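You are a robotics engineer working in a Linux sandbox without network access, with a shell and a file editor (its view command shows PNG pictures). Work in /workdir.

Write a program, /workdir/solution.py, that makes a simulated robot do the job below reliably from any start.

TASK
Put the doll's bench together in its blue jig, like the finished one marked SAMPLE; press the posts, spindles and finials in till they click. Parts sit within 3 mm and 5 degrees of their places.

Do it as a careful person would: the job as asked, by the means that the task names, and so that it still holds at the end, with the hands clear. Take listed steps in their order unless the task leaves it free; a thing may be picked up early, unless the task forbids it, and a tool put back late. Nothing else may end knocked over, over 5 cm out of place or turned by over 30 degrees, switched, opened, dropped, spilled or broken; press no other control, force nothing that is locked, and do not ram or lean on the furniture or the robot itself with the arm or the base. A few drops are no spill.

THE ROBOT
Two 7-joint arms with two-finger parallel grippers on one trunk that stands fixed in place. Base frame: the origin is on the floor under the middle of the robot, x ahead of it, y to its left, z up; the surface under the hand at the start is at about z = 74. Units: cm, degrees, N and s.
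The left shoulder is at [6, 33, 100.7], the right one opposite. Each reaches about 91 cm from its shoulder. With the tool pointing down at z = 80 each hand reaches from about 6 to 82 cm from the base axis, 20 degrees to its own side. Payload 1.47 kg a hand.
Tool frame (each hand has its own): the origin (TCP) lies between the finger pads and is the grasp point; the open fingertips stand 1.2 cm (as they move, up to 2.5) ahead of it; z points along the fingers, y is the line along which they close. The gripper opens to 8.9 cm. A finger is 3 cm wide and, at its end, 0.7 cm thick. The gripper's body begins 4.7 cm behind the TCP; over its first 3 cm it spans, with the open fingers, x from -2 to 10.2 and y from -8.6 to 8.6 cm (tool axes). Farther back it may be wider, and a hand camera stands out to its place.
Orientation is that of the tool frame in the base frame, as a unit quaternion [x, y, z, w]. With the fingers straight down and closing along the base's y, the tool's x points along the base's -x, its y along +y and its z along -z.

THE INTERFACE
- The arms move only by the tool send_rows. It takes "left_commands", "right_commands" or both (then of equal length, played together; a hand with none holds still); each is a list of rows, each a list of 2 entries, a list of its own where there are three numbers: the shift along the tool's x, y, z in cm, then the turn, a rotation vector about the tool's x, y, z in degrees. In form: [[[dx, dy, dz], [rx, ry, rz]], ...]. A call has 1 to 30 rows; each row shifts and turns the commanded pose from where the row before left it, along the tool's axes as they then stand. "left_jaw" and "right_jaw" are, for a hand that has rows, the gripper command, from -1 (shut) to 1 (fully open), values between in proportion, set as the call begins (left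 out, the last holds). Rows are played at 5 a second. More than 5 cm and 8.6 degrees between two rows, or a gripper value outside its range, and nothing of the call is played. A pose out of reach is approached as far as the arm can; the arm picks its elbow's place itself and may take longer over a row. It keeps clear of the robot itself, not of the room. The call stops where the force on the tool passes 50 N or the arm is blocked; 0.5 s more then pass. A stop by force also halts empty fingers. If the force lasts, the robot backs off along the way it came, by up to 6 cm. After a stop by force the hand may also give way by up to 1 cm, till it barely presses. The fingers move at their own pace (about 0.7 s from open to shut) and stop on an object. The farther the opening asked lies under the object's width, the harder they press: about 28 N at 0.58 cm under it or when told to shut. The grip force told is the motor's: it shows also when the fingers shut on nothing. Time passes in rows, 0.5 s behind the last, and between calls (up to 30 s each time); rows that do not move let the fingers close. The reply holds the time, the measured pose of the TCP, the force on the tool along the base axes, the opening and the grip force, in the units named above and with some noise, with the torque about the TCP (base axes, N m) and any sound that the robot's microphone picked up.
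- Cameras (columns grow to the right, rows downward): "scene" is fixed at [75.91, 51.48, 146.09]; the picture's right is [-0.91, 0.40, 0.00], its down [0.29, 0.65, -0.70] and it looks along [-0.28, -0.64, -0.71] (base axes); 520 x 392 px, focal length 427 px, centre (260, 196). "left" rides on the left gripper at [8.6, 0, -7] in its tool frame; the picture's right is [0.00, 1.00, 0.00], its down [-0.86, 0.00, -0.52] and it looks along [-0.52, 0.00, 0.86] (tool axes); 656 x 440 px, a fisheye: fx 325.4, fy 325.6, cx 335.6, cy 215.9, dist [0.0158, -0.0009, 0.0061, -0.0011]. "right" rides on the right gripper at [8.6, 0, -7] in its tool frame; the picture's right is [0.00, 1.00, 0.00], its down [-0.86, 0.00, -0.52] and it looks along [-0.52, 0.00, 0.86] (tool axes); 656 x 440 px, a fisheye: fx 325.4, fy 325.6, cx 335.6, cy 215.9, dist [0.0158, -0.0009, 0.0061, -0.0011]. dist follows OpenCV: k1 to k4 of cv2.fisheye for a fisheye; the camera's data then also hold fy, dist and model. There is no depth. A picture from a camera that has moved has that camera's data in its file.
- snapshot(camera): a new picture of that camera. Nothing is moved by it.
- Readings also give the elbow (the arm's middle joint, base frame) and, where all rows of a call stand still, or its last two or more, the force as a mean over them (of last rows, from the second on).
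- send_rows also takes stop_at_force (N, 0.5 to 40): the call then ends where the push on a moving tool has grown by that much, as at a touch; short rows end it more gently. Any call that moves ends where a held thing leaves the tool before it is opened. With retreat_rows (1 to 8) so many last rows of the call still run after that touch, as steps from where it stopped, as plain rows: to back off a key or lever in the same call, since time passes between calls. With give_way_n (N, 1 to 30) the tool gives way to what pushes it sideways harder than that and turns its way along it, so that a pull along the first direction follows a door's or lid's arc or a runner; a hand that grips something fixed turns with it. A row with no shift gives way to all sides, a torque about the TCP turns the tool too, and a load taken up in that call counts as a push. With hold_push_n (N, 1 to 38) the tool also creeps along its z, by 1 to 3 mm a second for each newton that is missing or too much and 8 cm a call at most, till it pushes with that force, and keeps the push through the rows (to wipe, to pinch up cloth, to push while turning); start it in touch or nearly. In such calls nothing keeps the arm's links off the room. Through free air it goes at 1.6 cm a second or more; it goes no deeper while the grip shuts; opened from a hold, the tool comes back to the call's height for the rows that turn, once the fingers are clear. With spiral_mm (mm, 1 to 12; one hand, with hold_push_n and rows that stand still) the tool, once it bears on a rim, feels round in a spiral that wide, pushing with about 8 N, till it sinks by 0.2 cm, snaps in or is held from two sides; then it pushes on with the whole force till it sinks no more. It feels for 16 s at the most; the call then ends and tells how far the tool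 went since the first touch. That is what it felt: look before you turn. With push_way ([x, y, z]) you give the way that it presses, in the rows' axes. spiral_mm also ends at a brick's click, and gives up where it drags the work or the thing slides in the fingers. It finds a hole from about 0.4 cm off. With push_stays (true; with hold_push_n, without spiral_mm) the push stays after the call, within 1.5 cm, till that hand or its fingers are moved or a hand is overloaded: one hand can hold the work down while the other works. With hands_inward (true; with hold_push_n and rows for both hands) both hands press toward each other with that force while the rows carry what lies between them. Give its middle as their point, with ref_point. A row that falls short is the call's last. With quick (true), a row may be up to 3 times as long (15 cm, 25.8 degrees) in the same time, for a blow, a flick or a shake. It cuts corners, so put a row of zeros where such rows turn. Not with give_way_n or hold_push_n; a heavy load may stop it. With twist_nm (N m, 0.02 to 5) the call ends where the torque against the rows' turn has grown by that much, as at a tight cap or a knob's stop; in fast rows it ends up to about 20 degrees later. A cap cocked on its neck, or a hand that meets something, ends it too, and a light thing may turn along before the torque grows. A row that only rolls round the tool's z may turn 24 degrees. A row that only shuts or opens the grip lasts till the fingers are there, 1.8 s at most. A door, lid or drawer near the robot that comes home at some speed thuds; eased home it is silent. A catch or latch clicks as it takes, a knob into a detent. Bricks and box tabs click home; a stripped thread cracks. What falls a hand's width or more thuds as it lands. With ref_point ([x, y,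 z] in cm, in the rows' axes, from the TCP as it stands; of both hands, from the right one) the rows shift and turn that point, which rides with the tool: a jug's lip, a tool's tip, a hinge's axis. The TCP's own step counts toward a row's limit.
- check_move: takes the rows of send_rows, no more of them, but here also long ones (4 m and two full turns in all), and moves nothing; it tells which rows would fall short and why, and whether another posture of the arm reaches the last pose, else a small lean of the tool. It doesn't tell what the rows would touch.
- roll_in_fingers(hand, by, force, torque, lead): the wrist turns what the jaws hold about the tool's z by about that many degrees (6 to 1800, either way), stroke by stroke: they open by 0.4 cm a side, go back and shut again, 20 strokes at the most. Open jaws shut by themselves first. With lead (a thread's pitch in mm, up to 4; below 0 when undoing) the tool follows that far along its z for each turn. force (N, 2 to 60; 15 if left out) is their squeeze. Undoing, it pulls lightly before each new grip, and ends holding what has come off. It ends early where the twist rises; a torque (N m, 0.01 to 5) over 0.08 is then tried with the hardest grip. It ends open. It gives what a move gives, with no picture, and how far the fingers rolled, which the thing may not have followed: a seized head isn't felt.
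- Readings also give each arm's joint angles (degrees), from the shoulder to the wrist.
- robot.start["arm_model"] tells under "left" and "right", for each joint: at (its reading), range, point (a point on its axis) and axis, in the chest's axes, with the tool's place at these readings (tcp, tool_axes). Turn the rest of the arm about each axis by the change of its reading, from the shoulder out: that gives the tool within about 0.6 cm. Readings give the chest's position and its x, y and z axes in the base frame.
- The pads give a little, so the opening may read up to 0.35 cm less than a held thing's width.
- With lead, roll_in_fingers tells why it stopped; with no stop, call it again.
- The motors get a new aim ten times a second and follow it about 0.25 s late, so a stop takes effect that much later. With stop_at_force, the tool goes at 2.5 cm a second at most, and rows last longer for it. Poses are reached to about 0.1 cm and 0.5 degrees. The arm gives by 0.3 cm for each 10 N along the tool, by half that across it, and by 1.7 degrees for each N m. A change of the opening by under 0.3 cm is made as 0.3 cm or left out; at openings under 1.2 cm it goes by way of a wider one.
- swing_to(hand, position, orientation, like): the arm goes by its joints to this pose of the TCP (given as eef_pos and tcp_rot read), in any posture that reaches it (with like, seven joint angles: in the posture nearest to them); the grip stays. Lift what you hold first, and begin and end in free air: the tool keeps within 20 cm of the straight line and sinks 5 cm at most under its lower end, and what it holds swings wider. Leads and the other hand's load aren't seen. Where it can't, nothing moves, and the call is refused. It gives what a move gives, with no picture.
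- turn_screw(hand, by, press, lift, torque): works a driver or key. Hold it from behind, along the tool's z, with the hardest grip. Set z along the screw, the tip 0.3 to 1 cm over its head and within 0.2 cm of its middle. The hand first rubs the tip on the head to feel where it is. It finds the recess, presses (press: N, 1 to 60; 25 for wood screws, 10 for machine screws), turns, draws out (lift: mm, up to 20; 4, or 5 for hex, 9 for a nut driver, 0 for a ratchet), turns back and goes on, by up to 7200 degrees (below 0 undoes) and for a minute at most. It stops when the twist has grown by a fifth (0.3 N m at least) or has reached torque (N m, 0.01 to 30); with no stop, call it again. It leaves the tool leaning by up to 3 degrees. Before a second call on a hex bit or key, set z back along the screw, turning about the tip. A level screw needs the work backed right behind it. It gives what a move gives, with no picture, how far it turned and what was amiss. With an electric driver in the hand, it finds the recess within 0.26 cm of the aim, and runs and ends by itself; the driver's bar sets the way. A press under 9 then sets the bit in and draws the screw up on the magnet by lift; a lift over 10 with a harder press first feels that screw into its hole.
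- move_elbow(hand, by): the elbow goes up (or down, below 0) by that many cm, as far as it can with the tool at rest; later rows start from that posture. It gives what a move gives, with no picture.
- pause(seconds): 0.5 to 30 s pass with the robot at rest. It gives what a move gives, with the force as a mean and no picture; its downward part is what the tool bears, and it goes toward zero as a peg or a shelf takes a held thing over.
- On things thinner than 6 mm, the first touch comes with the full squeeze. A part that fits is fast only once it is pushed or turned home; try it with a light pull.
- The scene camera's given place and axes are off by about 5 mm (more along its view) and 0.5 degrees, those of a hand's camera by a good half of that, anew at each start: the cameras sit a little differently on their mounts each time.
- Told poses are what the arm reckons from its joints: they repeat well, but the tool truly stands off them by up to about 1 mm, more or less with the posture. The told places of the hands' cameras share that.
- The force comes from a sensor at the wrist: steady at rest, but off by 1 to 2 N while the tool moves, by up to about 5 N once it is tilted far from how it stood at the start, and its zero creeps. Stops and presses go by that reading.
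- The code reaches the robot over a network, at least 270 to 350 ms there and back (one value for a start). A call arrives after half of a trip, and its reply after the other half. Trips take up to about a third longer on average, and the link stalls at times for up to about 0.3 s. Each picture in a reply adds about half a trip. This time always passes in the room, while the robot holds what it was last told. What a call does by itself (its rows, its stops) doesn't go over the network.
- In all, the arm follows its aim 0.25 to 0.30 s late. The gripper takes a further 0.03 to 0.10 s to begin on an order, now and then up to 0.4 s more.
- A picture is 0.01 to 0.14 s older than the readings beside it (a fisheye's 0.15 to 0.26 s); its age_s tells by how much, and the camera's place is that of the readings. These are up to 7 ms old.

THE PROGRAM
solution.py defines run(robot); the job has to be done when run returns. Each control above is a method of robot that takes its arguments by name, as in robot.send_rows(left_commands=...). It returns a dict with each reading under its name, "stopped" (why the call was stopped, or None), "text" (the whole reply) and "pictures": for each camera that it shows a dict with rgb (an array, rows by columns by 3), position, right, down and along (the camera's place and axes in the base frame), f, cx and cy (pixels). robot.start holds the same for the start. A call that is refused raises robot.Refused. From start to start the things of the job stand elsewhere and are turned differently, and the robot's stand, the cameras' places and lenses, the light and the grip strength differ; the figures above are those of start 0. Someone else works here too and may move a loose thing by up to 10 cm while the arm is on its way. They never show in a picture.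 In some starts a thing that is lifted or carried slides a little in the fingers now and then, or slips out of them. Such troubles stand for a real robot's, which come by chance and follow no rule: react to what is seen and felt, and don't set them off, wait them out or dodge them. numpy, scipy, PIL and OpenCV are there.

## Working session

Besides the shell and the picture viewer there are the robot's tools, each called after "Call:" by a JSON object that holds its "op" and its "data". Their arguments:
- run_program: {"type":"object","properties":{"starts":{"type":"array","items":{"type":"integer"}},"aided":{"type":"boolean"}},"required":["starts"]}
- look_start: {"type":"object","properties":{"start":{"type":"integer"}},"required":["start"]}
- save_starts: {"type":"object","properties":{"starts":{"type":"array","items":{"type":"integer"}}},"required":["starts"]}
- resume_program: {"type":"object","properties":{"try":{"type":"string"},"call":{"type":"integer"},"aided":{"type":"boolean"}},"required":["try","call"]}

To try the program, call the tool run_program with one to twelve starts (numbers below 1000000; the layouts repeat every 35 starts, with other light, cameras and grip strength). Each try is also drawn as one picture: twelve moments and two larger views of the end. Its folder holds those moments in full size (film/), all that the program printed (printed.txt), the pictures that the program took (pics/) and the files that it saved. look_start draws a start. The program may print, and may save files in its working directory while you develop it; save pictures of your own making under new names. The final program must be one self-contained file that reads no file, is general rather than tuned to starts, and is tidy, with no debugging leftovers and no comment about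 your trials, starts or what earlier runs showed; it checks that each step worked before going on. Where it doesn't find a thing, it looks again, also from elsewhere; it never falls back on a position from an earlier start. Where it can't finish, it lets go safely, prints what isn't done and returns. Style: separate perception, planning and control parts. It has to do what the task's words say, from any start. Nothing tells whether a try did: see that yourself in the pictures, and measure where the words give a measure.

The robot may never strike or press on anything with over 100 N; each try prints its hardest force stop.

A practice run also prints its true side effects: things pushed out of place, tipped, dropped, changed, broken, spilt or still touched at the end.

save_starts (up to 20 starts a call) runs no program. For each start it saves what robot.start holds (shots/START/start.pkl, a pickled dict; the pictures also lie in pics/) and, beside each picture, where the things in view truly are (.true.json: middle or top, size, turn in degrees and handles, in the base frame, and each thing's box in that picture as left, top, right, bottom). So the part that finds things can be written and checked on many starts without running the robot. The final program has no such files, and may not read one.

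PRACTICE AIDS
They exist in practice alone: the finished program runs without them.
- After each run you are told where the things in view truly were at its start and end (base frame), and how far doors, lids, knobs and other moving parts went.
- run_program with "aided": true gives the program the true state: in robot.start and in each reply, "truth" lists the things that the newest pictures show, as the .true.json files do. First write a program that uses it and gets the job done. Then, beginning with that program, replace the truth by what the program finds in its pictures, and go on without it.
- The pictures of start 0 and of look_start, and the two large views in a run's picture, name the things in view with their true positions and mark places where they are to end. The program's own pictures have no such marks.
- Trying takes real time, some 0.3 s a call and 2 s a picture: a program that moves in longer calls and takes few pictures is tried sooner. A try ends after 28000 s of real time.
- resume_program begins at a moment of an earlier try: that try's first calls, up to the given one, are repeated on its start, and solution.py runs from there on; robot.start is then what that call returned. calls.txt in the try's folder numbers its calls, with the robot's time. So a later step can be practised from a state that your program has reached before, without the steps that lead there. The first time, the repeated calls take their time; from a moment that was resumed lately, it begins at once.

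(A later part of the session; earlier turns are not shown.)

Call:
{"op": "run_program", "data": {"starts": [78,80,85,86,91,92], "aided": true}}

```text
start 78: the program ran to its end; ended at 2208 s after 907 calls; force stops 0; side effects: none; picture: runs/026_start78/film.png
truly, at the start (base frame, cm): blue leg jig middle [62.5, 2.0, 76.7], turned -90.0 degrees; doll bench leg middle [55.0, 34.2, 79.4], turned -90.0 degrees; doll bench leg middle [55.0, 29.8, 79.4], turned -90.0 degrees; doll bench leg middle [55.0, 25.4, 79.4], turned -90.0 degrees; doll bench leg middle [55.0, 21.0, 79.4], turned -90.0 degrees; doll bench seat middle [45.4, 8.4, 75.6], turned -68.0 degrees; crest rail middle [79.4, 8.4, 76.3], turned -85.0 degrees; pale back spindle middle [68.0, -15.5, 79.6], turned -90.0 degrees; pale back spindle middle [68.0, -19.9, 79.6], turned -90.0 degrees; pale back spindle middle [68.0, -24.3, 79.6], turned -90.0 degrees; pale back spindle middle [68.0, -28.7, 79.6], turned -90.0 degrees; pale back spindle middle [68.0, -33.1, 79.6], turned -90.0 degrees; thick back post middle [68.0, 31.0, 79.6], turned -90.0 degrees; thick back post middle [68.0, 25.0, 79.6], turned -90.0 degrees; acorn finial middle [69.3, -1.0, 75.7], turned -29.0 degrees; acorn finial middle [57.7, -30.5, 75.7], turned 173.0 degrees
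truly, at the end (base frame, cm): blue leg jig middle [62.5, 2.0, 76.7], turned -90.0 degrees; doll bench leg middle [64.4, 10.0, 79.8], turned -28.0 degrees; doll bench leg middle [64.3, -6.0, 79.8], turned 165.0 degrees; doll bench seat middle [62.6, 2.0, 84.0], turned -90.0 degrees; crest rail middle [64.5, 2.0, 93.1], turned 90.0 degrees; pale back spindle middle [64.4, -4.6, 88.2], turned 103.0 degrees; pale back spindle middle [64.5, 8.6, 88.2], turned -135.0 degrees; pale back spindle middle [64.5, 2.0, 88.2], turned -106.0 degrees; pale back spindle middle [64.5, -1.3, 88.2], turned 104.0 degrees; pale back spindle middle [64.5, 5.3, 88.2], turned -121.0 degrees; thick back post middle [64.5, 12.0, 88.2], turned -157.0 degrees; thick back post middle [64.4, -8.0, 88.2], turned -166.0 degrees; acorn finial middle [64.5, 12.0, 95.1], turned 177.0 degrees; acorn finial middle [64.5, -8.0, 95.1], turned -150.0 degrees
t0 #0 drop plan {np.str_('crest rail'): 0, np.str_('seat'): 0, np.str_('post'): 1}
t512 #58 Setback: the seat is no longer where it was seen
t612 #75 HARNESS drops seat at [62.7  2.  90. ]
t615 #75 Setback: the seat slipped out of the fingers
t907 #120 HARNESS drops post at [65.6 18.3 91.2]
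t910 #120 Setback: the post slipped out of the fingers
t1575 #187 HARNESS drops crest rail at [58.8  4.5 95.8]
t1578 #187 Setback: the crest rail slipped out of the fingers
t1819 #222 Setback: the left hand found no way back
t1983 #244 Setback: the right hand found no way back
t2207 #267 The bench is put together.
t2207 #267 real 3927 cpu 285 from 10:17

start 80: the program ran to its end; ended at 2078 s after 1062 calls; force stops 0; side effects: none; picture: runs/026_start80/film.png
truly, at the start (base frame, cm): blue leg jig middle [68.1, -6.3, 76.7], turned -5.0 degrees; doll bench leg middle [55.0, 29.2, 79.4], turned -90.0 degrees; doll bench leg middle [55.0, 24.8, 79.4], turned -90.0 degrees; doll bench leg middle [55.0, 20.4, 79.4], turned -90.0 degrees; doll bench leg middle [55.0, 16.0, 79.4], turned -90.0 degrees; doll bench seat middle [44.1, 12.0, 75.5], turned -71.0 degrees; crest rail middle [49.8, -25.7, 76.3], turned -85.0 degrees; pale back spindle middle [68.0, -20.5, 79.6], turned -90.0 degrees; pale back spindle middle [68.0, -24.9, 79.6], turned -90.0 degrees; pale back spindle middle [68.0, -29.3, 79.6], turned -90.0 degrees; pale back spindle middle [68.0, -33.7, 79.6], turned -90.0 degrees; pale back spindle middle [68.0, -38.1, 79.6], turned -90.0 degrees; thick back post middle [68.0, 26.0, 79.6], turned -90.0 degrees; thick back post middle [68.0, 20.0, 79.6], turned -90.0 degrees; acorn finial middle [72.4, -49.2, 74.7], turned 38.0 degrees; acorn finial middle [63.0, -19.1, 75.7], turned 73.0 degrees
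truly, at the end (base frame, cm): blue leg jig middle [68.1, -6.3, 76.7], turned -5.0 degrees; doll bench leg middle [60.0, -7.4, 79.8], turned -35.0 degrees; doll bench leg middle [56.9, 24.7, 80.1], turned -88.0 degrees; doll bench leg middle [60.3, -3.8, 79.8], turned -6.0 degrees; doll bench leg middle [75.9, -8.8, 79.8], turned -125.0 degrees; doll bench seat middle [44.1, 12.0, 75.5], turned -71.0 degrees; crest rail middle [49.8, -25.7, 76.3], turned -85.0 degrees; pale back spindle middle [68.0, -20.5, 79.6], turned -90.0 degrees; pale back spindle middle [68.0, -24.9, 79.6], turned -90.0 degrees; pale back spindle middle [68.0, -29.3, 79.6], turned -90.0 degrees; pale back spindle middle [68.0, -33.7, 79.6], turned -90.0 degrees; pale back spindle middle [68.0, -38.1, 79.6], turned -90.0 degrees; thick back post middle [68.0, 26.0, 79.6], turned -90.0 degrees; thick back post middle [68.0, 20.0, 79.6], turned -90.0 degrees; acorn finial middle [72.4, -49.2, 74.7], turned 38.0 degrees; acorn finial middle [63.0, -19.1, 75.7], turned 73.0 degrees
t0 #0 drop plan {np.str_('leg'): 0, np.str_('spindle'): 0, np.str_('post'): 0}
t205 #25 HARNESS drops leg at [54.8 24.9 90.9]
t208 #25 Setback: the leg slipped out of the fingers
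t498 #74 Setback: no leg was found
t615 #102 Setback: no leg was found
t726 #130 Setback: no leg was found
t834 #158 Setback: no leg was found
t942 #186 Setback: no leg was found
t1057 #214 Setback: no leg was found
t1172 #242 Setback: no leg was found
t1284 #270 Setback: no leg was found
t1393 #298 Setback: no leg was found
t1496 #326 Setback: no leg was found
t1614 #354 Setback: no leg was found
t1726 #382 Setback: no leg was found
t1847 #410 Setback: no leg was found
t1963 #438 Setback: no leg was found
t2078 #466 Setback: no leg was found
t2078 #466 Not done: leg not in place, seat not in place, post not in place, post not in place, spindle not in place, spindle not in place, spindle not in place, spindle not in place, spindle not in place, crest rail not in place, finial not in place, finial not in place
t2078 #466 real 3280 cpu 434 from 10:17

start 85: the program ran to its end; ended at 1822 s after 788 calls; force stops 0; side effects: none; picture: runs/026_start85/film.png
truly, at the start (base frame, cm): blue leg jig middle [62.5, 2.0, 76.7], turned -90.0 degrees; doll bench leg middle [55.0, 34.2, 79.4], turned -90.0 degrees; doll bench leg middle [55.0, 29.8, 79.4], turned -90.0 degrees; doll bench leg middle [55.0, 25.4, 79.4], turned -90.0 degrees; doll bench leg middle [55.0, 21.0, 79.4], turned -90.0 degrees; doll bench seat middle [44.1, 11.3, 75.6], turned -162.0 degrees; crest rail middle [43.3, -3.3, 76.0], turned 164.0 degrees; pale back spindle middle [68.0, -15.5, 79.6], turned -90.0 degrees; pale back spindle middle [68.0, -19.9, 79.6], turned -90.0 degrees; pale back spindle middle [68.0, -24.3, 79.6], turned -90.0 degrees; pale back spindle middle [68.0, -28.7, 79.6], turned -90.0 degrees; pale back spindle middle [68.0, -33.1, 79.6],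 turned -90.0 degrees; thick back post middle [68.0, 31.0, 79.6], turned -90.0 degrees; thick back post middle [68.0, 25.0, 79.6], turned -90.0 degrees; acorn finial middle [70.7, -38.7, 75.7], turned -116.0 degrees; acorn finial middle [82.9, -8.7, 74.7], turned -98.0 degrees
truly, at the end (base frame, cm): blue leg jig middle [62.5, 2.0, 76.7], turned -90.0 degrees; doll bench leg middle [60.7, 10.0, 79.8], turned -108.0 degrees; doll bench leg middle [64.3, 10.0, 79.8], turned -30.0 degrees; doll bench leg middle [64.3, -6.0, 79.8], turned 120.0 degrees; doll bench seat middle [62.5, 1.9, 84.0], turned -90.0 degrees; crest rail middle [64.4, 1.9, 93.1], turned 90.0 degrees; pale back spindle middle [64.5, 8.5, 88.2], turned -135.0 degrees; pale back spindle middle [64.4, -1.4, 88.2], turned 103.0 degrees; pale back spindle middle [64.4, 1.9, 88.2], turned 89.0 degrees; pale back spindle middle [64.4, -4.7, 88.2], turned -61.0 degrees; pale back spindle middle [64.4, 5.2, 88.2], turned -120.0 degrees; thick back post middle [64.4, -8.1, 88.2], turned 31.0 degrees; thick back post middle [64.5, 11.9, 88.2], turned -90.0 degrees; acorn finial middle [64.4, -8.1, 95.1], turned -147.0 degrees; acorn finial middle [64.4, 11.9, 95.1], turned -14.0 degrees
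t0 #0 drop plan {np.str_('leg'): 3, np.str_('seat'): 0, np.str_('finial'): 1}
t415 #49 HARNESS drops leg at [56.9 27.3 84.9]
t418 #49 Setback: the leg slipped out of the fingers
t619 #80 HARNESS drops seat at [49.1  8.8 90. ]
t622 #80 Setback: the seat slipped out of the fingers
t1564 #183 HARNESS drops finial at [ 58.8 -18.6 100.8]
t1567 #183 Setback: the finial slipped out of the fingers
t1689 #206 Setback: the right hand found no way back
t1822 #220 The bench is put together.
t1822 #220 real 3309 cpu 198 from 10:17

start 86: the program ran to its end; ended at 2092 s after 1060 calls; force stops 0; side effects: none; picture: runs/026_start86/film.png
truly, at the start (base frame, cm): blue leg jig middle [62.5, 2.0, 76.7], turned -90.0 degrees; doll bench leg middle [55.0, 34.2, 79.4], turned -90.0 degrees; doll bench leg middle [55.0, 29.8, 79.4], turned -90.0 degrees; doll bench leg middle [55.0, 25.4, 79.4], turned -90.0 degrees; doll bench leg middle [55.0, 21.0, 79.4], turned -90.0 degrees; doll bench seat middle [46.9, 24.9, 75.7], turned 89.0 degrees; crest rail middle [84.1, -7.6, 74.8], turned 80.0 degrees; pale back spindle middle [68.0, -15.5, 79.6], turned -90.0 degrees; pale back spindle middle [68.0, -19.9, 79.6], turned -90.0 degrees; pale back spindle middle [68.0, -24.3, 79.6], turned -90.0 degrees; pale back spindle middle [68.0, -28.7, 79.6], turned -90.0 degrees; pale back spindle middle [68.0, -33.1, 79.6], turned -90.0 degrees; thick back post middle [68.0, 31.0, 79.6], turned -90.0 degrees; thick back post middle [68.0, 25.0, 79.6], turned -90.0 degrees; acorn finial middle [63.0, -34.5, 75.7], turned -22.0 degrees; acorn finial middle [44.7, -6.0, 74.7], turned -112.0 degrees
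truly, at the end (base frame, cm): blue leg jig middle [62.5, 2.0, 76.7], turned -90.0 degrees; doll bench leg middle [60.7, 10.0, 79.9], turned -75.0 degrees; doll bench leg middle [60.7, -6.0, 79.8], turned 135.0 degrees; doll bench leg middle [62.6, -0.7, 82.8], turned -166.0 degrees; doll bench leg middle [64.3, 10.0, 79.8], turned 0.0 degrees; doll bench seat middle [46.9, 24.9, 75.7], turned 89.0 degrees; crest rail middle [84.1, -7.6, 74.8], turned 80.0 degrees; pale back spindle middle [68.0, -15.5, 79.6], turned -90.0 degrees; pale back spindle middle [68.0, -19.9, 79.6], turned -90.0 degrees; pale back spindle middle [68.0, -24.3, 79.6], turned -90.0 degrees; pale back spindle middle [68.0, -28.7, 79.6], turned -90.0 degrees; pale back spindle middle [68.0, -33.1, 79.6], turned -90.0 degrees; thick back post middle [68.0, 31.0, 79.6], turned -90.0 degrees; thick back post middle [68.0, 25.0, 79.6], turned -90.0 degrees; acorn finial middle [63.0, -34.5, 75.7], turned -22.0 degrees; acorn finial middle [44.7, -6.0, 74.7], turned -112.0 degrees
t0 #0 drop plan {np.str_('leg'): 0, np.str_('finial'): 1, np.str_('spindle'): 2}
t201 #25 HARNESS drops leg at [62.6 -0.7 94.8]
t204 #25 Setback: the leg slipped out of the fingers
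t500 #74 Setback: no leg was found
t614 #102 Setback: no leg was found
t722 #130 Setback: no leg was found
t829 #158 Setback: no leg was found
t938 #186 Setback: no leg was found
t1053 #214 Setback: no leg was found
t1164 #242 Setback: no leg was found
t1278 #270 Setback: no leg was found
t1388 #298 Setback: no leg was found
t1499 #326 Setback: no leg was found
t1614 #354 Setback: no leg was found
t1732 #382 Setback: no leg was found
t1848 #410 Setback: no leg was found
t1977 #438 Setback: no leg was found
t2092 #466 Setback: no leg was found
t2092 #466 Not done: leg not in place, seat not in place, post not in place, post not in place, spindle not in place, spindle not in place, spindle not in place, spindle not in place, spindle not in place, crest rail not in place, finial not in place, finial not in place
t2092 #466 real 3309 cpu 458 from 10:17

start 91: the program ran to its end; ended at 2484 s after 1081 calls; force stops 0; side effects: none; picture: runs/026_start91/film.png
truly, at the start (base frame, cm): blue leg jig middle [62.5, -8.0, 76.7], turned -90.0 degrees; doll bench leg middle [55.0, 24.2, 79.4], turned -90.0 degrees; doll bench leg middle [55.0, 19.8, 79.4], turned -90.0 degrees; doll bench leg middle [55.0, 15.4, 79.4], turned -90.0 degrees; doll bench leg middle [55.0, 11.0, 79.4], turned -90.0 degrees; doll bench seat middle [45.3, -19.4, 75.5], turned 109.0 degrees; crest rail middle [80.2, 6.7, 76.3], turned 116.0 degrees; pale back spindle middle [68.0, -25.5, 79.6], turned -90.0 degrees; pale back spindle middle [68.0, -29.9, 79.6], turned -90.0 degrees; pale back spindle middle [68.0, -34.3, 79.6], turned -90.0 degrees; pale back spindle middle [68.0, -38.7, 79.6], turned -90.0 degrees; pale back spindle middle [68.0, -43.1, 79.6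], turned -90.0 degrees; thick back post middle [68.0, 21.0, 79.6], turned -90.0 degrees; thick back post middle [68.0, 15.0, 79.6], turned -90.0 degrees; acorn finial middle [78.4, -8.0, 75.7], turned 69.0 degrees; acorn finial middle [63.5, -28.3, 75.7], turned 156.0 degrees
truly, at the end (base frame, cm): blue leg jig middle [62.5, -8.0, 76.7], turned -90.0 degrees; doll bench leg middle [64.3, 0.0, 79.8], turned -120.0 degrees; doll bench leg middle [60.7, 0.0, 79.8], turned -107.0 degrees; doll bench leg middle [60.7, -16.0, 79.8], turned -75.0 degrees; doll bench leg middle [64.3, -16.0, 79.8], turned -75.0 degrees; doll bench seat middle [62.5, -8.0, 84.0], turned -90.0 degrees; crest rail middle [80.2, 6.7, 76.3], turned 116.0 degrees; pale back spindle middle [64.4, -1.4, 88.2], turned -136.0 degrees; pale back spindle middle [42.4, 6.0, 74.6], turned 0.0 degrees; pale back spindle middle [64.4, -14.6, 88.2], turned -92.0 degrees; pale back spindle middle [64.4, -11.3, 88.2], turned -45.0 degrees; pale back spindle middle [64.4, -4.7, 88.2], turned 136.0 degrees; thick back post middle [64.4, 2.0, 88.2], turned -30.0 degrees; thick back post middle [64.5, -18.0, 88.2], turned -40.0 degrees; acorn finial middle [41.9, 18.1, 74.7], turned 164.0 degrees; acorn finial middle [63.5, -28.3, 75.7], turned 156.0 degrees
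t0 #0 drop plan {np.str_('spindle'): 1, np.str_('leg'): 2, np.str_('crest rail'): 0}
t377 #46 HARNESS drops leg at [61.   9.3 87.8]
t380 #46 Setback: the leg slipped out of the fingers
t470 #63 Setback: the leg slipped out of the fingers
t958 #131 Setback: the post slipped out of the fingers
t1216 #162 HARNESS drops spindle at [ 65.1 -12.  101.3]
t1219 #162 Setback: the spindle slipped out of the fingers
t1336 #182 Setback: the spindle is no longer where it was seen
t1626 #219 Setback: no way was found to get at the spindle
t1714 #235 Setback: no way was found to get at the spindle
t1786 #251 Setback: the spindle is no longer where it was seen
t1840 #265 Setback: no way was found to get at the spindle
t1937 #281 Setback: no way was found to get at the spindle
t2029 #297 Setback: no way was found to get at the spindle
t2122 #313 Setback: the spindle is no longer where it was seen
t2205 #329 Setback: no way was found to get at the spindle
t2298 #345 Setback: no way was found to get at the spindle
t2390 #361 Setback: no way was found to get at the spindle
t2474 #377 Setback: no way was found to get at the spindle
t2484 #377 Not done: spindle not in place, crest rail not in place, finial not in place, finial not in place
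t2484 #377 real 4148 cpu 458 from 10:17

start 92: the program ran to its end; ended at 2674 s after 1217 calls; force stops 0; side effects: none; picture: runs/026_start92/film.png
truly, at the start (base frame, cm): blue leg jig middle [69.3, 11.2, 76.7], turned 90.0 degrees; doll bench leg middle [60.0, 39.2, 79.4], turned -90.0 degrees; doll bench leg middle [60.0, 34.8, 79.4], turned -90.0 degrees; doll bench leg middle [60.0, 30.4, 79.4], turned -90.0 degrees; doll bench leg middle [60.0, 26.0, 79.4], turned -90.0 degrees; doll bench seat middle [48.9, 3.9, 75.5], turned 134.0 degrees; crest rail middle [79.1, -3.0, 76.3], turned -78.0 degrees; pale back spindle middle [73.0, -10.5, 79.6], turned -90.0 degrees; pale back spindle middle [73.0, -14.9, 79.6], turned -90.0 degrees; pale back spindle middle [73.0, -19.3, 79.6], turned -90.0 degrees; pale back spindle middle [73.0, -23.7, 79.6], turned -90.0 degrees; pale back spindle middle [73.0, -28.1, 79.6], turned -90.0 degrees; thick back post middle [73.0, 36.0, 79.6], turned -90.0 degrees; thick back post middle [73.0, 30.0, 79.6], turned -90.0 degrees; acorn finial middle [75.2, -32.3, 75.7], turned 0.0 degrees; acorn finial middle [85.1, -7.8, 75.7], turned 172.0 degrees
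truly, at the end (base frame, cm): blue leg jig middle [69.3, 11.2, 76.7], turned 90.0 degrees; doll bench leg middle [71.2, 19.2, 79.8], turned 30.0 degrees; doll bench leg middle [67.5, 3.2, 79.8], turned -119.0 degrees; doll bench leg middle [67.5, 19.2, 79.8], turned -57.0 degrees; doll bench leg middle [71.1, 3.2, 79.8], turned 165.0 degrees; doll bench seat middle [69.4, 11.1, 84.0], turned -90.0 degrees; crest rail middle [50.5, 0.2, 75.3], turned -91.0 degrees; pale back spindle middle [71.3, 11.1, 88.2], turned -150.0 degrees; pale back spindle middle [71.2, 7.8, 88.2], turned -120.0 degrees; pale back spindle middle [71.3, 14.4, 88.2], turned -122.0 degrees; pale back spindle middle [71.3, 17.7, 88.2], turned -105.0 degrees; pale back spindle middle [71.2, 4.5, 88.2], turned -90.0 degrees; thick back post middle [71.2, 1.1, 88.2], turned -1.0 degrees; thick back post middle [71.3, 21.1, 88.2], turned -75.0 degrees; acorn finial middle [75.2, -32.3, 75.7], turned 0.0 degrees; acorn finial middle [85.1, -7.8, 75.7], turned 172.0 degrees
t0 #0 drop plan {np.str_('crest rail'): 0, np.str_('spindle'): 3, np.str_('seat'): 0}
t436 #57 HARNESS drops seat at [68.1 10.8 89.9]
t439 #57 Setback: the seat slipped out of the fingers
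t1083 #126 HARNESS drops spindle at [ 73.1 -18.3 101.5]
t1085 #126 Setback: the spindle slipped out of the fingers
t1216 #146 Setback: the spindle is no longer where it was seen
t1385 #173 Setback: the spindle is no longer where it was seen
t1465 #189 Setback: no way was found to get at the spindle
t1549 #205 Setback: no way was found to get at the spindle
t1623 #221 Setback: the spindle is no longer where it was seen
t1807 #249 Setback: the crest rail is no longer where it was seen
t1927 #269 Setback: the fingers met something on their way down to the crest rail
t2013 #286 Setback: the fingers met something on their way down to the crest rail
t2094 #303 Setback: the fingers met something on their way down to the crest rail
t2251 #334 Setback: the fingers met something on their way down to the crest rail
t2336 #351 Setback: the fingers met something on their way down to the crest rail
t2422 #368 Setback: the fingers met something on their way down to the crest rail
t2589 #399 Setback: the fingers met something on their way down to the crest rail
t2667 #416 Setback: the fingers met something on their way down to the crest rail
t2674 #416 Not done: crest rail not in place, finial not in place, finial not in place
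t2674 #416 real 4327 cpu 321 from 10:17
```

```bash
cd /workdir && grep -v '^      ' runs/026_start91/detail.txt | awk '/HARNESS drops spindle/{f=1} f' | cut -c1-330 | head -75
```

```text
>>>> HARNESS drops spindle at [ 65.1 -12.  101.3]
>>>> Setback: the spindle slipped out of the fingers
SURVEY jig [62.56 -7.95 76.76] yaw -90.2 tilt 0.1 mat [64.4  -7.55] [83.4 32.1] racks [([96.0, -5.0], [26.4, 10.4]), ([96.0, -5.0], [23.4, 6.2]), ([68.0, -34.0], [19.6, 2.0]), ([55.0, 18.0], [16.2, 2.5]), ([68.0, 18.0], [8.1, 2.0]), ([55.0, -33.0], [8.1, 2.0])]
    spin [ 67.9 -43.1  79.7] 0.87 | spin [ 67.9 -38.7  79.6] 0.79 | spin [ 67.9 -34.3  79.6] 0.77 | spin [ 77.  -10.4  75.8] 0.75 | cres [80.3  6.7 76.2] 0.87 | fini [41.9 18.1 74.6] 0.98 | fini [ 63.5 -28.2  75.7] 0.76
STEP 35 t1270.1
PICK t1270 ('spindle', 'right', array([ 77. , -10.4,  75.8]), 'cost 2.4 lean 13', None)
  refit study moved [-0.01  0.01 -0.2 ] turn 1.2 sup 0.80 n314
PICK t1286 ('spindle', 'right', array([ 77. , -10.3,  75.6]), 'cost 2.4 lean 14', None)
  refit recheck moved [ 0.01  0.01 -0.01] turn 0.1 sup 0.79 n152
STEP 36 t1304.6
PUT [42.    1.55 74.6 ] yaw 90.0 tilt 90.0 2.5
STEP 37 t1319.0
PICK t1319 ('spindle', 'right', array([42. ,  6. , 74.6]), 'cost 1.8 lean 30', 10)
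  refit study moved [ 0.42 -0.02  0.12] turn 0.5 sup 0.48 n304
PICK t1328 ('spindle', 'right', array([42.4,  6. , 74.7]), 'cost 1.8 lean 30', 10)
  refit recheck moved [-0.07  0.08 -0.01] turn 0.0 sup 0.27 n144
>>>> Setback: the spindle is no longer where it was seen
SURVEY jig [62.5  -7.95 76.74] yaw -90.4 tilt 0.5 mat [64.4  -7.55] [83.4 32.1] racks [([96.0, -5.0], [26.4, 10.4]), ([96.0, -5.0], [23.4, 6.2]), ([68.0, -34.0], [19.6, 2.0]), ([55.0, 18.0], [16.2, 2.5]), ([68.0, 18.0], [8.1, 2.0]), ([55.0, -33.0], [8.1, 2.0])]
    spin [ 67.9 -43.2  79.8] 0.79 | spin [ 67.8 -34.3  79.7] 0.75 | spin [ 67.9 -38.8  79.7] 0.72 | spin [91.1 -5.  77.7] 0.55 | cres [80.3  6.7 76.2] 0.91 | fini [42.  18.1 74.6] 1.00 | fini [ 63.5 -28.2  75.7] 0.83
STEP 38 t1391.5
PICK t1392 ('spindle', 'right', array([ 67.8, -34.3,  79.7]), 'cost 1.1 lean 11', 11)
  refit recheck moved [ 0.18  0.04 -0.  ] turn 0.4 sup 0.96 n138
STEP 39 t1420.2
  watch True lean 10 ray [19.  5. -2.]
  measure views 2 base 0.88 n830 [62.59 -7.92 76.77] yaw -90.3 tilt 0.2 part 0.74 n250 rel [0.12 0.03 2.97] yaw -150.3 tilt 0.6 rival 0 ['0.74', '0.76']
  miss [[-0.04, 0.13, -1.62]]
  measure views 2 base 0.88 n774 [62.61 -7.92 76.77] yaw -90.3 tilt 0.2 part 0.70 n251 rel [-0.02 -0.02  1.31] yaw -150.3 tilt 0.3 rival 0 ['0.70', '0.72']
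  miss [[0.02, -0.01, 0.04]]
  lower 3 N depth 0.89 [0.2 0.1 1.4] False
  judge views 2 base 0.88 n761 [62.6  -7.9  76.79] yaw -90.2 tilt 0.2 part 0.61 n260 rel [ 0.01 -0.01  0.11] yaw -0.0 tilt 0.1 rival 0 ['0.61', '0.53']
STEP 40 t1445.0
PRESS t1445 right cost 0.4 lean 0 False
  push [-0.1  0.3  4.7] [ 0.08  0.03 -0.04] False
  push [-0.2  0.6  9.3] [ 0.08  0.07 -0.08] False
  push [ 0.3  0.3 13.3] [ 0.17  0.03 -0.18] True
STEP 41 t1468.4
PICK t1468 ('spindle', 'right', array([ 67.9, -38.8,  79.7]), 'cost 1.2 lean 25', 10)
  refit recheck moved [ 0.14  0.19 -0.01] turn 0.3 sup 0.74 n142
STEP 42 t1482.5
  watch True lean 25 ray [25. -0. -2.]
  measure views 2 base 0.89 n885 [62.52 -7.91 76.71] yaw -90.0 tilt 0.3 part 0.80 n250 rel [0.09 0.23 2.97] yaw 29.6 tilt 0.7 rival 0 ['0.80', '0.79']
  miss [[-0.22, 0.1, -1.62]]
  measure views 2 base 0.85 n855 [62.52 -7.9  76.73] yaw -90.0 tilt 0.3 part 0.70 n255 rel [-0.06 -0.01  1.27] yaw 29.5 tilt 0.3 rival 0 ['0.70', '0.71']
  miss [[0.01, -0.05, 0.08]]
  lower 3 N depth 0.95 [-0.8  0.3  0.8] False
  judge views 2 base 0.88 n879 [62.54 -7.92 76.7 ] yaw -90.2 tilt 0.2 part 0.84 n264 rel [-0.01 -0.03  0.13] yaw 0.2 tilt 0.2 rival 0 ['0.84', '0.57']
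STEP 43 t1511.4
PRESS t1511 right cost 0.4 lean 0 False
  push [-0.1  0.4  4.5] [ 0.06  0.06 -0.03] False
  push [-0.1  0.5  8.8] [ 0.13  0.03 -0.04] False
  push [ 0.   0.9 14.4] [ 0.13  0.07 -0.07] False
  push [-0.3  0.2 18.1] [ 0.15 -0.   -0.16] True
STEP 44 t1539.9
PICK t1540 ('spindle', 'right', array([ 67.9, -43.2,  79.8]), 'cost 1.2 lean 25', 8)
  refit recheck moved [ 0.15  0.18 -0.01] turn 0.3 sup 0.81 n140
STEP 45 t1553.9
  watch True lean 25 ray [19.  5. -2.]
  measure views 2 base 0.78 n1121 [62.53 -7.92 76.78] yaw -90.1 tilt 0.2 part 0.81 n252 rel [-0.03 -0.03  2.84] yaw -150.3 tilt 0.3 rival 0 ['0.81', '0.83']
  miss [[0.02, -0.02, -1.49]]
  measure views 2 base 0.77 n1101 [62.57 -7.93 76.77] yaw -90.1 tilt 0.2 part 0.74 n251 rel [ 0.06 -0.01  1.36] yaw -150.3 tilt 0.4 rival 0 ['0.74', '0.76']
  miss [[0.01, 0.07, -0.01]]
  lower 3 N depth 0.95 [0.8 0.6 1.7] False
  judge views 2 base 0.78 n1100 [62.56 -7.9  76.77] yaw -90.2 tilt 0.3 part 0.75 n266 rel [0.03 0.02 0.12] yaw 0.0 tilt 0.0 rival 0 ['0.75', '0.40']
STEP 46 t1587.3
PRESS t1587 right cost 0.7 lean 0 False
  push [-0.1  0.3  4.3] [ 0.04 -0.02 -0.04] False
  push [-0.3  0.4  8.7] [ 0.13  0.09 -0.05] False
  push [-0.1  0.4 12.8] [ 0.12  0.05 -0.07] False
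  push [-0.2  0.3 17.1] [ 0.06  0.03 -0.17] True
STEP 47 t1617.0
  refit study moved [-0.06 -0.01  0.1 ] turn 0.7 sup 0.47 n310
>>>> Setback: no way was found to get at the spindle
SURVEY jig [62.53 -7.97 76.81] yaw -90.3 tilt 0.2 mat [64.4  -7.55] [83.4 32.1] racks [([96.0, -5.0], [26.4, 10.4]), ([96.0, -5.0], [23.4, 6.2]), ([68.0, -34.0], [19.6, 2.0]), ([55.0, 18.0], [16.2, 2.5]), ([68.0, 18.0], [8.1, 2.0]), ([55.0, -33.0], [8.1, 2.0])]
    spin [91.1 -6.2 77.7] 0.64 | cres [80.3  6.7 76.2] 0.96 | fini [42.  18.1 74.6] 0.99 | fini [ 63.5 -28.2  75.6] 0.79
STEP 48 t1684.2
```

```bash
cd /workdir && grep -v '^      ' runs/026_start92/detail.txt | awk '/HARNESS drops spindle/{f=1} f' | grep -v '^SURVEY\|^  miss\|^  lower\|^  push' | cut -c1-260 | head -80
```

```text
>>>> HARNESS drops spindle at [ 73.1 -18.3 101.5]
>>>> Setback: the spindle slipped out of the fingers
    spin [ 73.  -10.4  79.6] 0.95 | spin [ 79.7 -20.9  75.6] 0.91 | cres [79.2 -3.  76.3] 1.00 | fini [ 75.2 -32.2  75.7] 0.89 | fini [85.2 -7.7 75.9] 0.76
STEP 34 t1140.9
PICK t1141 ('spindle', 'right', array([ 79.7, -20.9,  75.6]), 'cost 2.5 lean 30', None)
  refit study moved [ 0.03 -0.04  0.15] turn 0.6 sup 0.55 n310
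PICK t1156 ('spindle', 'right', array([ 79.7, -20.9,  75.8]), 'cost 2.4 lean 31', None)
  refit recheck moved [-0.03  0.02 -0.02] turn 0.1 sup 0.93 n150
STEP 35 t1172.8
PUT [42.85  2.85 74.57] yaw 45.0 tilt 90.0 2.7
STEP 36 t1189.1
PICK t1189 ('spindle', 'left', array([46. ,  6. , 74.6]), 'cost 2.0 lean 30', 9)
  refit study moved [-0.25  0.26  0.01] turn 0.2 sup 0.54 n312
PICK t1204 ('spindle', 'left', array([45.8,  6.3, 74.6]), 'cost 2.0 lean 30', 9)
  refit recheck moved [-0.01 -0.05 -0.  ] turn 0.1 sup 0.33 n144
>>>> Setback: the spindle is no longer where it was seen
    spin [ 73.  -10.4  79.6] 0.95 | spin [45.7  6.2 74.7] 0.70 | cres [79.2 -3.  76.3] 0.95 | fini [ 75.3 -32.3  75.7] 0.83 | fini [85.2 -7.7 75.9] 0.78
STEP 37 t1271.2
PICK t1271 ('spindle', 'right', array([45.7,  6.2, 74.7]), 'cost 2.5 lean 14', 8)
  refit study moved [-0.    0.15 -0.63] turn 1.8 sup 0.54 n296
PICK t1283 Pickup(cost=inf, hand=None, part=None, grip=None, tool=None, spot=None)
STEP 38 t1283.0
PICK t1283 ('spindle', 'left', array([ 73. , -10.4,  79.6]), 'cost 2.3 lean 40', 9)
  refit recheck moved [-0.02 -0.12 -0.01] turn 0.2 sup 0.99 n136
STEP 39 t1305.9
  watch True lean 40 ray [17. 17. -6.]
  measure views 2 base 0.81 n1291 [69.36 11.17 76.73] yaw -90.1 tilt 0.1 part 0.66 n256 rel [ 0.03 -0.13  3.05] yaw 30.2 tilt 0.5 rival 0 ['0.66', '0.67']
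  measure views 2 base 0.81 n1245 [69.35 11.18 76.73] yaw -90.1 tilt 0.0 part 0.58 n257 rel [ 0.   -0.05  1.42] yaw 30.2 tilt 0.2 rival 0 ['0.58', '0.56']
  judge views 2 base 0.82 n1240 [69.35 11.17 76.75] yaw -90.1 tilt 0.1 part 0.66 n256 rel [-0.    0.01  0.14] yaw -0.0 tilt 0.4 rival 0 ['0.66', '0.46']
STEP 40 t1337.9
PRESS t1338 left cost 1.2 lean 10 False
STEP 41 t1366.1
  refit study moved [ 0.06 -0.04  0.39] turn 0.8 sup 0.58 n312
PICK t1377 ('spindle', 'left', array([45.8,  6.3, 74.5]), 'cost 3.7 lean 45', 8)
  refit study moved [-0.06  0.    0.1 ] turn 0.3 sup 0.37 n320
>>>> Setback: the spindle is no longer where it was seen
    spin [95.  10.3 77.6] 0.68 | cres [79.2 -3.  76.4] 0.95 | fini [ 75.2 -32.3  75.7] 0.92 | fini [85.1 -7.8 75.9] 0.78
STEP 42 t1439.3
  refit study moved [-0.2   0.06 -0.  ] turn 179.3 sup 0.53 n305
>>>> Setback: no way was found to get at the spindle
    spin [95.  10.4 77.6] 0.65 | cres [79.1 -3.  76.4] 0.87 | fini [ 75.2 -32.3  75.8] 0.88 | fini [85.2 -7.8 75.9] 0.80
STEP 43 t1521.3
  refit study moved [-0.1   0.05  0.02] turn 178.7 sup 0.53 n295
>>>> Setback: no way was found to get at the spindle
    spin [45.9  6.3 74.7] 0.66 | cres [79.2 -3.  76.3] 0.94 | fini [ 75.3 -32.3  75.7] 0.88 | fini [85.2 -7.8 75.9] 0.81
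STEP 44 t1604.8
PICK t1605 ('spindle', 'left', array([45.9,  6.3, 74.7]), 'cost 2.7 lean 30', 8)
  refit study moved [-0.3  -0.14  0.04] turn 0.3 sup 0.34 n311
>>>> Setback: the spindle is no longer where it was seen
    spin [45.9  6.3 74.7] 0.70 | cres [79.1 -3.  76.4] 0.89 | fini [ 75.3 -32.3  75.7] 0.87 | fini [85.2 -7.7 75.8] 0.80
STEP 45 t1677.5
PICK t1678 ('spindle', 'left', array([45.9,  6.3, 74.7]), 'cost 2.6 lean 31', 8)
  refit study moved [-0.17 -0.04 -0.12] turn 0.6 sup 0.61 n305
PICK t1697 ('spindle', 'left', array([45.8,  6.3, 74.6]), 'cost 2.6 lean 30', 8)
  refit recheck moved [-0.02 -0.08 -0.  ] turn 0.3 sup 0.47 n144
STEP 46 t1711.9
  watch True lean 59 ray [15. 27. -3.]
  measure views 2 base 0.81 n1383 [69.33 11.1  76.73] yaw -90.1 tilt 0.1 part 0.56 n153 rel [-0.   -0.03  2.92] yaw 89.8 tilt 1.1 rival 0 ['0.56', '0.58']
  measure views 2 base 0.81 n1372 [69.38 11.13 76.77] yaw -90.1 tilt 0.1 part 0.67 n159 rel [0.09 0.03 1.3 ] yaw 89.9 tilt 0.1 rival 0 ['0.67', '0.67']
  measure views 2 base 0.82 n1376 [69.35 11.14 76.75] yaw -90.1 tilt 0.1 part 0.60 n156 rel [-0.03  0.01  1.29] yaw 89.9 tilt 0.0 rival 0 ['0.60', '0.61']
  judge views 2 base 0.77 n1277 [69.39 11.12 76.72] yaw -90.1 tilt 0.1 part 0.70 n192 rel [0.01 0.02 0.2 ] yaw 0.0 tilt 0.3 rival 0 ['0.70', '0.71']
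STEP 47 t1753.5
PRESS t1754 left cost 1.1 lean 10 False
STEP 48 t1781.5
STEP 49 t1781.5
PICK t1782 ('crest rail', 'right', array([79.1, -3. , 76.4]), 'cost 4.2 lean 25', None)
  refit study moved [ 0.01  0.06 -0.11] turn 0.3 sup 0.97 n295
PICK t1801 ('crest rail', 'right', array([79.2, -3. , 76.3]), 'cost 4.2 lean 25', None)
  refit recheck moved [0.16 0.04 0.  ] turn 0.3 sup 0.31 n81
>>>> Setback: the crest rail is no longer where it was seen
    cres [79.4  4.4 76.3] 0.94 | fini [ 75.3 -32.3  75.7] 0.89 | fini [85.2 -7.7 75.9] 0.81
STEP 50 t1862.2
PICK t1862 ('crest rail', 'right', array([79.4,  4.4, 76.3]), 'cost 5.9 lean 24', None)
  refit study moved [-0.01  0.07  0.03] turn 1.4 sup 0.96 n310
PICK t1874 ('crest rail', 'right', array([79.4,  4.4, 76.3]), 'cost 6.0 lean 25', None)
  refit recheck moved [-0.02  0.01  0.01] turn 0.1 sup 0.99 n89
STEP 51 t1887.8
PUT [50.    0.   75.27] yaw 90.0 tilt 0.0 3.0
STEP 52 t1901.5
PICK t1902 ('crest rail', 'left', array([50. ,  0. , 75.3]), 'cost 2.4 lean 30', 12)
```

```bash
cd /workdir && grep -n 'picture\|refit\|Setback' runs/026_start91/detail.txt | awk -F: '$1>0' | grep -B4 'sup 0.48 n304\|sup 0.27 n144\|sup 0.47 n310' | cut -c1-120;  grep -n 'picture\|refit\|Setback' runs/026_start92/detail.txt | grep -B3 'sup 0.54 n312\|sup 0.33 n144\|sup 0.54 n296\|sup 0.37 n320\|sup 0.34 n311' | cut -c1-120; cat dev/show.py
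```

```text
742:      picture 178 recheck right
743:  refit recheck moved [ 0.01  0.01 -0.01] turn 0.1 sup 0.79 n152
759:      picture 179 study right
761:      picture 180 study right
762:  refit study moved [ 0.42 -0.02  0.12] turn 0.5 sup 0.48 n304
766:      picture 181 recheck right
767:  refit recheck moved [-0.07  0.08 -0.01] turn 0.0 sup 0.27 n144
--
927:      picture 215 judge right
928:      picture 216 judge left
950:      picture 217 study right
952:      picture 218 study right
953:  refit study moved [-0.06 -0.01  0.1 ] turn 0.7 sup 0.47 n310
672:  refit recheck moved [-0.03  0.02 -0.02] turn 0.1 sup 0.93 n150
687:      picture 143 study left
689:      picture 144 study left
690:  refit study moved [-0.25  0.26  0.01] turn 0.2 sup 0.54 n312
695:      picture 145 recheck left
696:  refit recheck moved [-0.01 -0.05 -0.  ] turn 0.1 sup 0.33 n144
--
731:      picture 159 survey right
738:      picture 160 study right
740:      picture 161 study right
741:  refit study moved [-0.    0.15 -0.63] turn 1.8 sup 0.54 n296
--
796:  refit study moved [ 0.06 -0.04  0.39] turn 0.8 sup 0.58 n312
799:      picture 171 study left
801:      picture 172 study left
802:  refit study moved [-0.06  0.    0.1 ] turn 0.3 sup 0.37 n320
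--
916:      picture 218 survey right
923:      picture 219 study left
925:      picture 220 study left
926:  refit study moved [-0.3  -0.14  0.04] turn 0.3 sup 0.34 n311
import sys,pickle,cv2,glob,numpy as np
def load(run):
    d=sorted(glob.glob(f'/workdir/runs/{int(run):03d}_*'))[0] if str(run).isdigit() else '/workdir/runs/%03d_start%s'%(int(run.split('_')[0]),run.split('_')[1])
    return pickle.load(open(d+'/log.pkl','rb'))
def mont(ims,cols,path='/workdir/view/m.png'):
    h=max(i.shape[0] for i in ims); w=max(i.shape[1] for i in ims)
    ims=[cv2.copyMakeBorder(i,0,h-i.shape[0],0,w-i.shape[1],0) for i in ims]
    while len(ims)%cols: ims.append(ims[0]*0)
    cv2.imwrite(path,np.vstack([np.hstack(ims[r:r+cols]) for r in range(0,len(ims),cols)]))
if __name__=='__main__':
    L=load(sys.argv[1]); idx=eval(sys.argv[2]); cols=int(sys.argv[3]); sc=float(sys.argv[4])
    crop=eval(sys.argv[5]) if len(sys.argv)>5 else None
    ims=[]
    for i in idx:
        im=L[i]['pic']['rgb'][...,::-1]
        if crop: im=im[crop[1]:crop[3],crop[0]:crop[2]]
        im=cv2.resize(im,None,fx=sc,fy=sc,interpolation=cv2.INTER_CUBIC if sc>=1 else cv2.INTER_AREA)
        cv2.putText(im,f"{i} {L[i]['tag']}",(5,18),0,0.6,(0,0,255),2)
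        ims.append(im)
    mont(ims,cols)
```

```bash
cd /workdir && awk '/^STEP 52/{f=1} f' runs/026_start92/detail.txt | grep -v 'picture.*survey' | cut -c1-220 | head -24; grep -v '^      ' runs/026_start92/detail.txt | awk '/^STEP 52/{f=1} f' | grep -v '^SURVEY' | cut -c1-200 | head -40
```

```text
STEP 52 t1901.5
PICK t1902 ('crest rail', 'left', array([50. ,  0. , 75.3]), 'cost 2.4 lean 30', 12)
      r t1905.6 n14 p[ 55.9  -54.99 100.64] e[-0.1  -0.01 -0.09] a[0.1 0.3 0. ] F[ 0.8  0.  -0.3] g3.26   
      l t1910.0 n16 p[48.1   1.18 85.17] e[ 0.25 -0.06 -0.2 ] a[ 0.1 -0.2  0.2] F[ 0.4 -1.   0.3] g8.88   
      picture 266 study left
      l t1915.9 n21 p[47.04 -1.91 84.84] e[ 0.29 -0.03 -0.13] a[ 0.2 -0.4  0.1] F[ 0.7 -0.8  0.8] g8.88   
      picture 267 study left
  refit study moved [0.53 0.1  0.04] turn 0.6 sup 0.99 n311
PICK t1916 ('crest rail', 'left', array([50.5,  0.1, 75.3]), 'cost 2.5 lean 30', 12)
      l t1918.6 n1 p[47.04 -1.9  84.84] e[ 0.29 -0.02 -0.13] a[ 0.  -0.4  0.2] F[ 0.8 -0.8  0.7] g2.81 [-0.3707865168539326]  
      l t1922.1 n13 p[50.8  -1.1  80.67] e[ 0.28 -0.04 -0.17] a[-0.  -0.2 -0.2] F[ 1.1 -0.7  1.2] g2.81   
      picture 268 recheck left
  refit recheck moved [-0.03  0.02  0.01] turn 0.1 sup 1.00 n81
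      l t1923.9 n2 p[50.79 -1.04 80.22] e[ 0.3   0.01 -0.13] a[-0.  -0.2 -0.2] F[ 0.6 -0.4  1. ] g2.81   
      l t1926.6 n10 p[50.78 -0.99 77.93] e[0.29 0.06 0.58] a[ 0.1 -0.1 -0.1] F[ 0.6 -0.7  1.7] g2.77 [3.5] row 10 (left hand): F; row's line, as far along as the tool got 
>>>> Setback: the fingers met something on their way down to the crest rail
      l t1929.0 n7 p[50.79 -1.08 81.43] e[ 0.01 -0.09  0.  ] a[-0.1 -0.1 -0. ] F[ 0.6 -0.7  1.1] g2.81 [12]  
      l t1933.1 n16 p[ 55.84  55.01 100.75] e[-0.18 -0.01  0.02] a[-0.1 -0.2  0.2] F[ 0.8 -1.   0.8] g2.81   
      l t1934.6 n1 p[ 55.85  54.99 100.77] e[-0.17 -0.03  0.04] a[-0.1 -0.2  0.1] F[ 0.8 -1.2  0.8] g8.84 [1.0]  
      l t1937.1 n7 p[40.82 47.29 97.08] e[-0.07 -0.07 -0.03] a[-0.1 -0.3  0.2] F[ 0.4 -0.9  0.5] g8.84   
      l t1939.9 n6 p[41.81 30.1  97.07] e[-0.12 -0.05 -0.04] a[-0.1 -0.1  0.1] F[ 0.7 -1.   0.1] g8.84   
      l t1942.7 n6 p[41.81 13.03 97.05] e[-0.12 -0.12 -0.06] a[-0.1 -0.1  0.1] F[ 0.8 -0.7  0.2] g8.84   
      l t1945.8 n8 p[67.9  13.08 97.05] e[-0.03 -0.07 -0.06] a[-0.1 -0.1  0.1] F[ 0.9 -1.1  0.2] g8.84   
      l t1948.9 n8 p[ 81.24  19.04 100.49] e[-0.07 -0.04  0.02] a[ 0.3 -0.1  0.2] F[ 0.1 -0.3  0.3] g8.84   
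STEP 52 t1901.5
PICK t1902 ('crest rail', 'left', array([50. ,  0. , 75.3]), 'cost 2.4 lean 30', 12)
  refit study moved [0.53 0.1  0.04] turn 0.6 sup 0.99 n311
PICK t1916 ('crest rail', 'left', array([50.5,  0.1, 75.3]), 'cost 2.5 lean 30', 12)
  refit recheck moved [-0.03  0.02  0.01] turn 0.1 sup 1.00 n81
>>>> Setback: the fingers met something on their way down to the crest rail
    cres [50.6  0.2 75.3] 0.97 | fini [ 75.2 -32.3  75.7] 0.94 | fini [85.2 -7.8 75.9] 0.90
STEP 53 t1982.3
PICK t1982 ('crest rail', 'left', array([50.6,  0.2, 75.3]), 'cost 2.6 lean 30', 12)
  refit study moved [-0.03 -0.11  0.04] turn 0.3 sup 0.99 n310
PICK t1995 ('crest rail', 'left', array([50.5,  0.1, 75.3]), 'cost 2.6 lean 30', 12)
  refit recheck moved [0.03 0.02 0.01] turn 0.2 sup 0.99 n83
>>>> Setback: the fingers met something on their way down to the crest rail
    cres [50.6  0.1 75.3] 0.97 | fini [ 75.3 -32.2  75.7] 0.93 | fini [85.2 -7.8 75.9] 0.88
STEP 54 t2069.9
PICK t2070 ('crest rail', 'left', array([50.6,  0.1, 75.3]), 'cost 2.6 lean 15', 12)
  refit study moved [-0.04  0.01 -0.04] turn 0.2 sup 0.99 n311
PICK t2083 ('crest rail', 'left', array([50.5,  0.1, 75.3]), 'cost 2.6 lean 15', 12)
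  refit recheck moved [-0.   -0.02  0.  ] turn 0.1 sup 0.93 n75
>>>> Setback: the fingers met something on their way down to the crest rail
    cres [50.6  0.2 75.3] 0.98 | fini [ 75.2 -32.3  75.8] 0.85 | fini [85.2 -7.8 75.9] 0.83
STEP 55 t2146.7
SHOVE crest rail [50.6  0.2 75.3] left cost 7.9 lean 30 [50.8 14.  76.7] [-0.  -3.1  0. ]
    cres [50.5 -2.3 75.3] 0.97 | fini [ 75.3 -32.3  75.7] 0.93 | fini [85.1 -7.8 75.9] 0.88
STEP 56 t2227.2
PICK t2227 ('crest rail', 'left', array([50.5, -2.3, 75.3]), 'cost 2.5 lean 30', 12)
  refit study moved [-0.02  0.05 -0.01] turn 0.1 sup 0.99 n310
PICK t2240 ('crest rail', 'left', array([50.5, -2.3, 75.3]), 'cost 2.5 lean 30', 12)
  refit recheck moved [-0.02  0.02  0.01] turn 0.1 sup 1.00 n82
>>>> Setback: the fingers met something on their way down to the crest rail
    cres [50.5 -2.3 75.3] 1.00 | fini [ 75.3 -32.3  75.7] 0.93 | fini [85.2 -7.8 75.9] 0.84
STEP 57 t2305.9
PICK t2306 ('crest rail', 'left', array([50.5, -2.3, 75.3]), 'cost 2.6 lean 30', 12)
  refit study moved [-0.01  0.02 -0.03] turn 0.9 sup 0.99 n310
PICK t2318 ('crest rail', 'left', array([50.5, -2.3, 75.3]), 'cost 2.6 lean 30', 12)
  refit recheck moved [-0.    0.    0.01] turn 0.1 sup 0.98 n83
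>>>> Setback: the fingers met something on their way down to the crest rail
    cres [50.5 -2.2 75.3] 1.00 | fini [85.1 -7.8 76. ] 0.89 | fini [ 75.3 -32.3  75.6] 0.89
STEP 58 t2392.5
PICK t2392 ('crest rail', 'left', array([50.5, -2.2, 75.3]), 'cost 2.6 lean 15', 12)
```

```bash
cd /workdir && for s in 78 80 85 86 91 92; do grep -m1 '^SURVEY' runs/026_start$s/detail.txt | cut -c1-120; done; grep -h '^SURVEY' runs/024_start{46,47,52,57,64,68}/detail.txt | cut -c1-100 | sort | uniq | awk 'NR%6==0' | head; cd dev; python3 show.py 26_92 "[143,145,160,171,266,268]" 3 0.9
```

```text
SURVEY jig [62.55  1.97 76.54] yaw -90.3 tilt 0.1 mat [64.4  2.2] [83.1 32.1] racks [([92.0, 7.0], [26.4, 10.4]), ([92.0
SURVEY jig [68.1  -6.3  76.74] yaw -5.3 tilt 0.0 mat [64.55 -2.6 ] [83.1 32.4] racks [([110.0, 0.0], [40, 200]), ([68.0,
SURVEY jig [62.54  1.95 76.72] yaw -90.1 tilt 0.1 mat [64.4   2.35] [83.4 32.1] racks [([96.0, 1.0], [26.4, 10.4]), ([96
SURVEY jig [62.49  1.93 76.71] yaw -90.2 tilt 0.1 mat [64.4  2.2] [83.1 32.1] racks [([95.0, -0.0], [26.4, 10.4]), ([95.
SURVEY jig [62.51 -7.99 76.7 ] yaw -90.2 tilt 0.2 mat [64.4  -7.55] [83.4 32.1] racks [([96.0, -5.0], [26.4, 10.4]), ([9
SURVEY jig [69.33 11.22 76.67] yaw -90.3 tilt 0.2 mat [69.35  7.3 ] [83.1 31.8] racks [([100.0, 9.0], [26.4, 10.4]), ([1
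SURVEY jig [60.01 -1.24 76.7 ] yaw -53.2 tilt 0.1 mat [64.25  2.2 ] [83.1 31.8] racks [([55.0, 28.0]
SURVEY jig [62.54  1.96 76.7 ] yaw -90.1 tilt 0.0 mat [64.25  2.2 ] [83.1 31.8] racks [([68.0, -24.0
SURVEY jig [67.58 -7.96 76.65] yaw -90.1 tilt 0.1 mat [69.5 -7.7] [83.1 32.1] racks [([60.0, 18.0], 
SURVEY jig [67.61 -7.98 76.7 ] yaw -90.1 tilt 0.2 mat [69.5 -7.7] [83.1 32.1] racks [([60.0, 18.0], 
SURVEY jig [69.35 11.17 76.72] yaw -90.1 tilt 0.0 mat [69.2  7.3] [32.1 83.1] racks [([60.0, 33.0], 
SURVEY jig [69.37 11.17 76.77] yaw -90.1 tilt 0.1 mat [69.2  7.3] [83.1 32.1] racks [([60.0, 33.0], 
SURVEY jig [72.48  4.64 76.75] yaw -74.0 tilt 0.1 mat [69.2  7.3] [83.1 32.1] racks [([60.0, 33.0], 
SURVEY jig [72.51  4.67 76.75] yaw -73.9 tilt 0.2 mat [69.2  7.3] [83.1 32.1] racks [([60.0, 33.0], 
```

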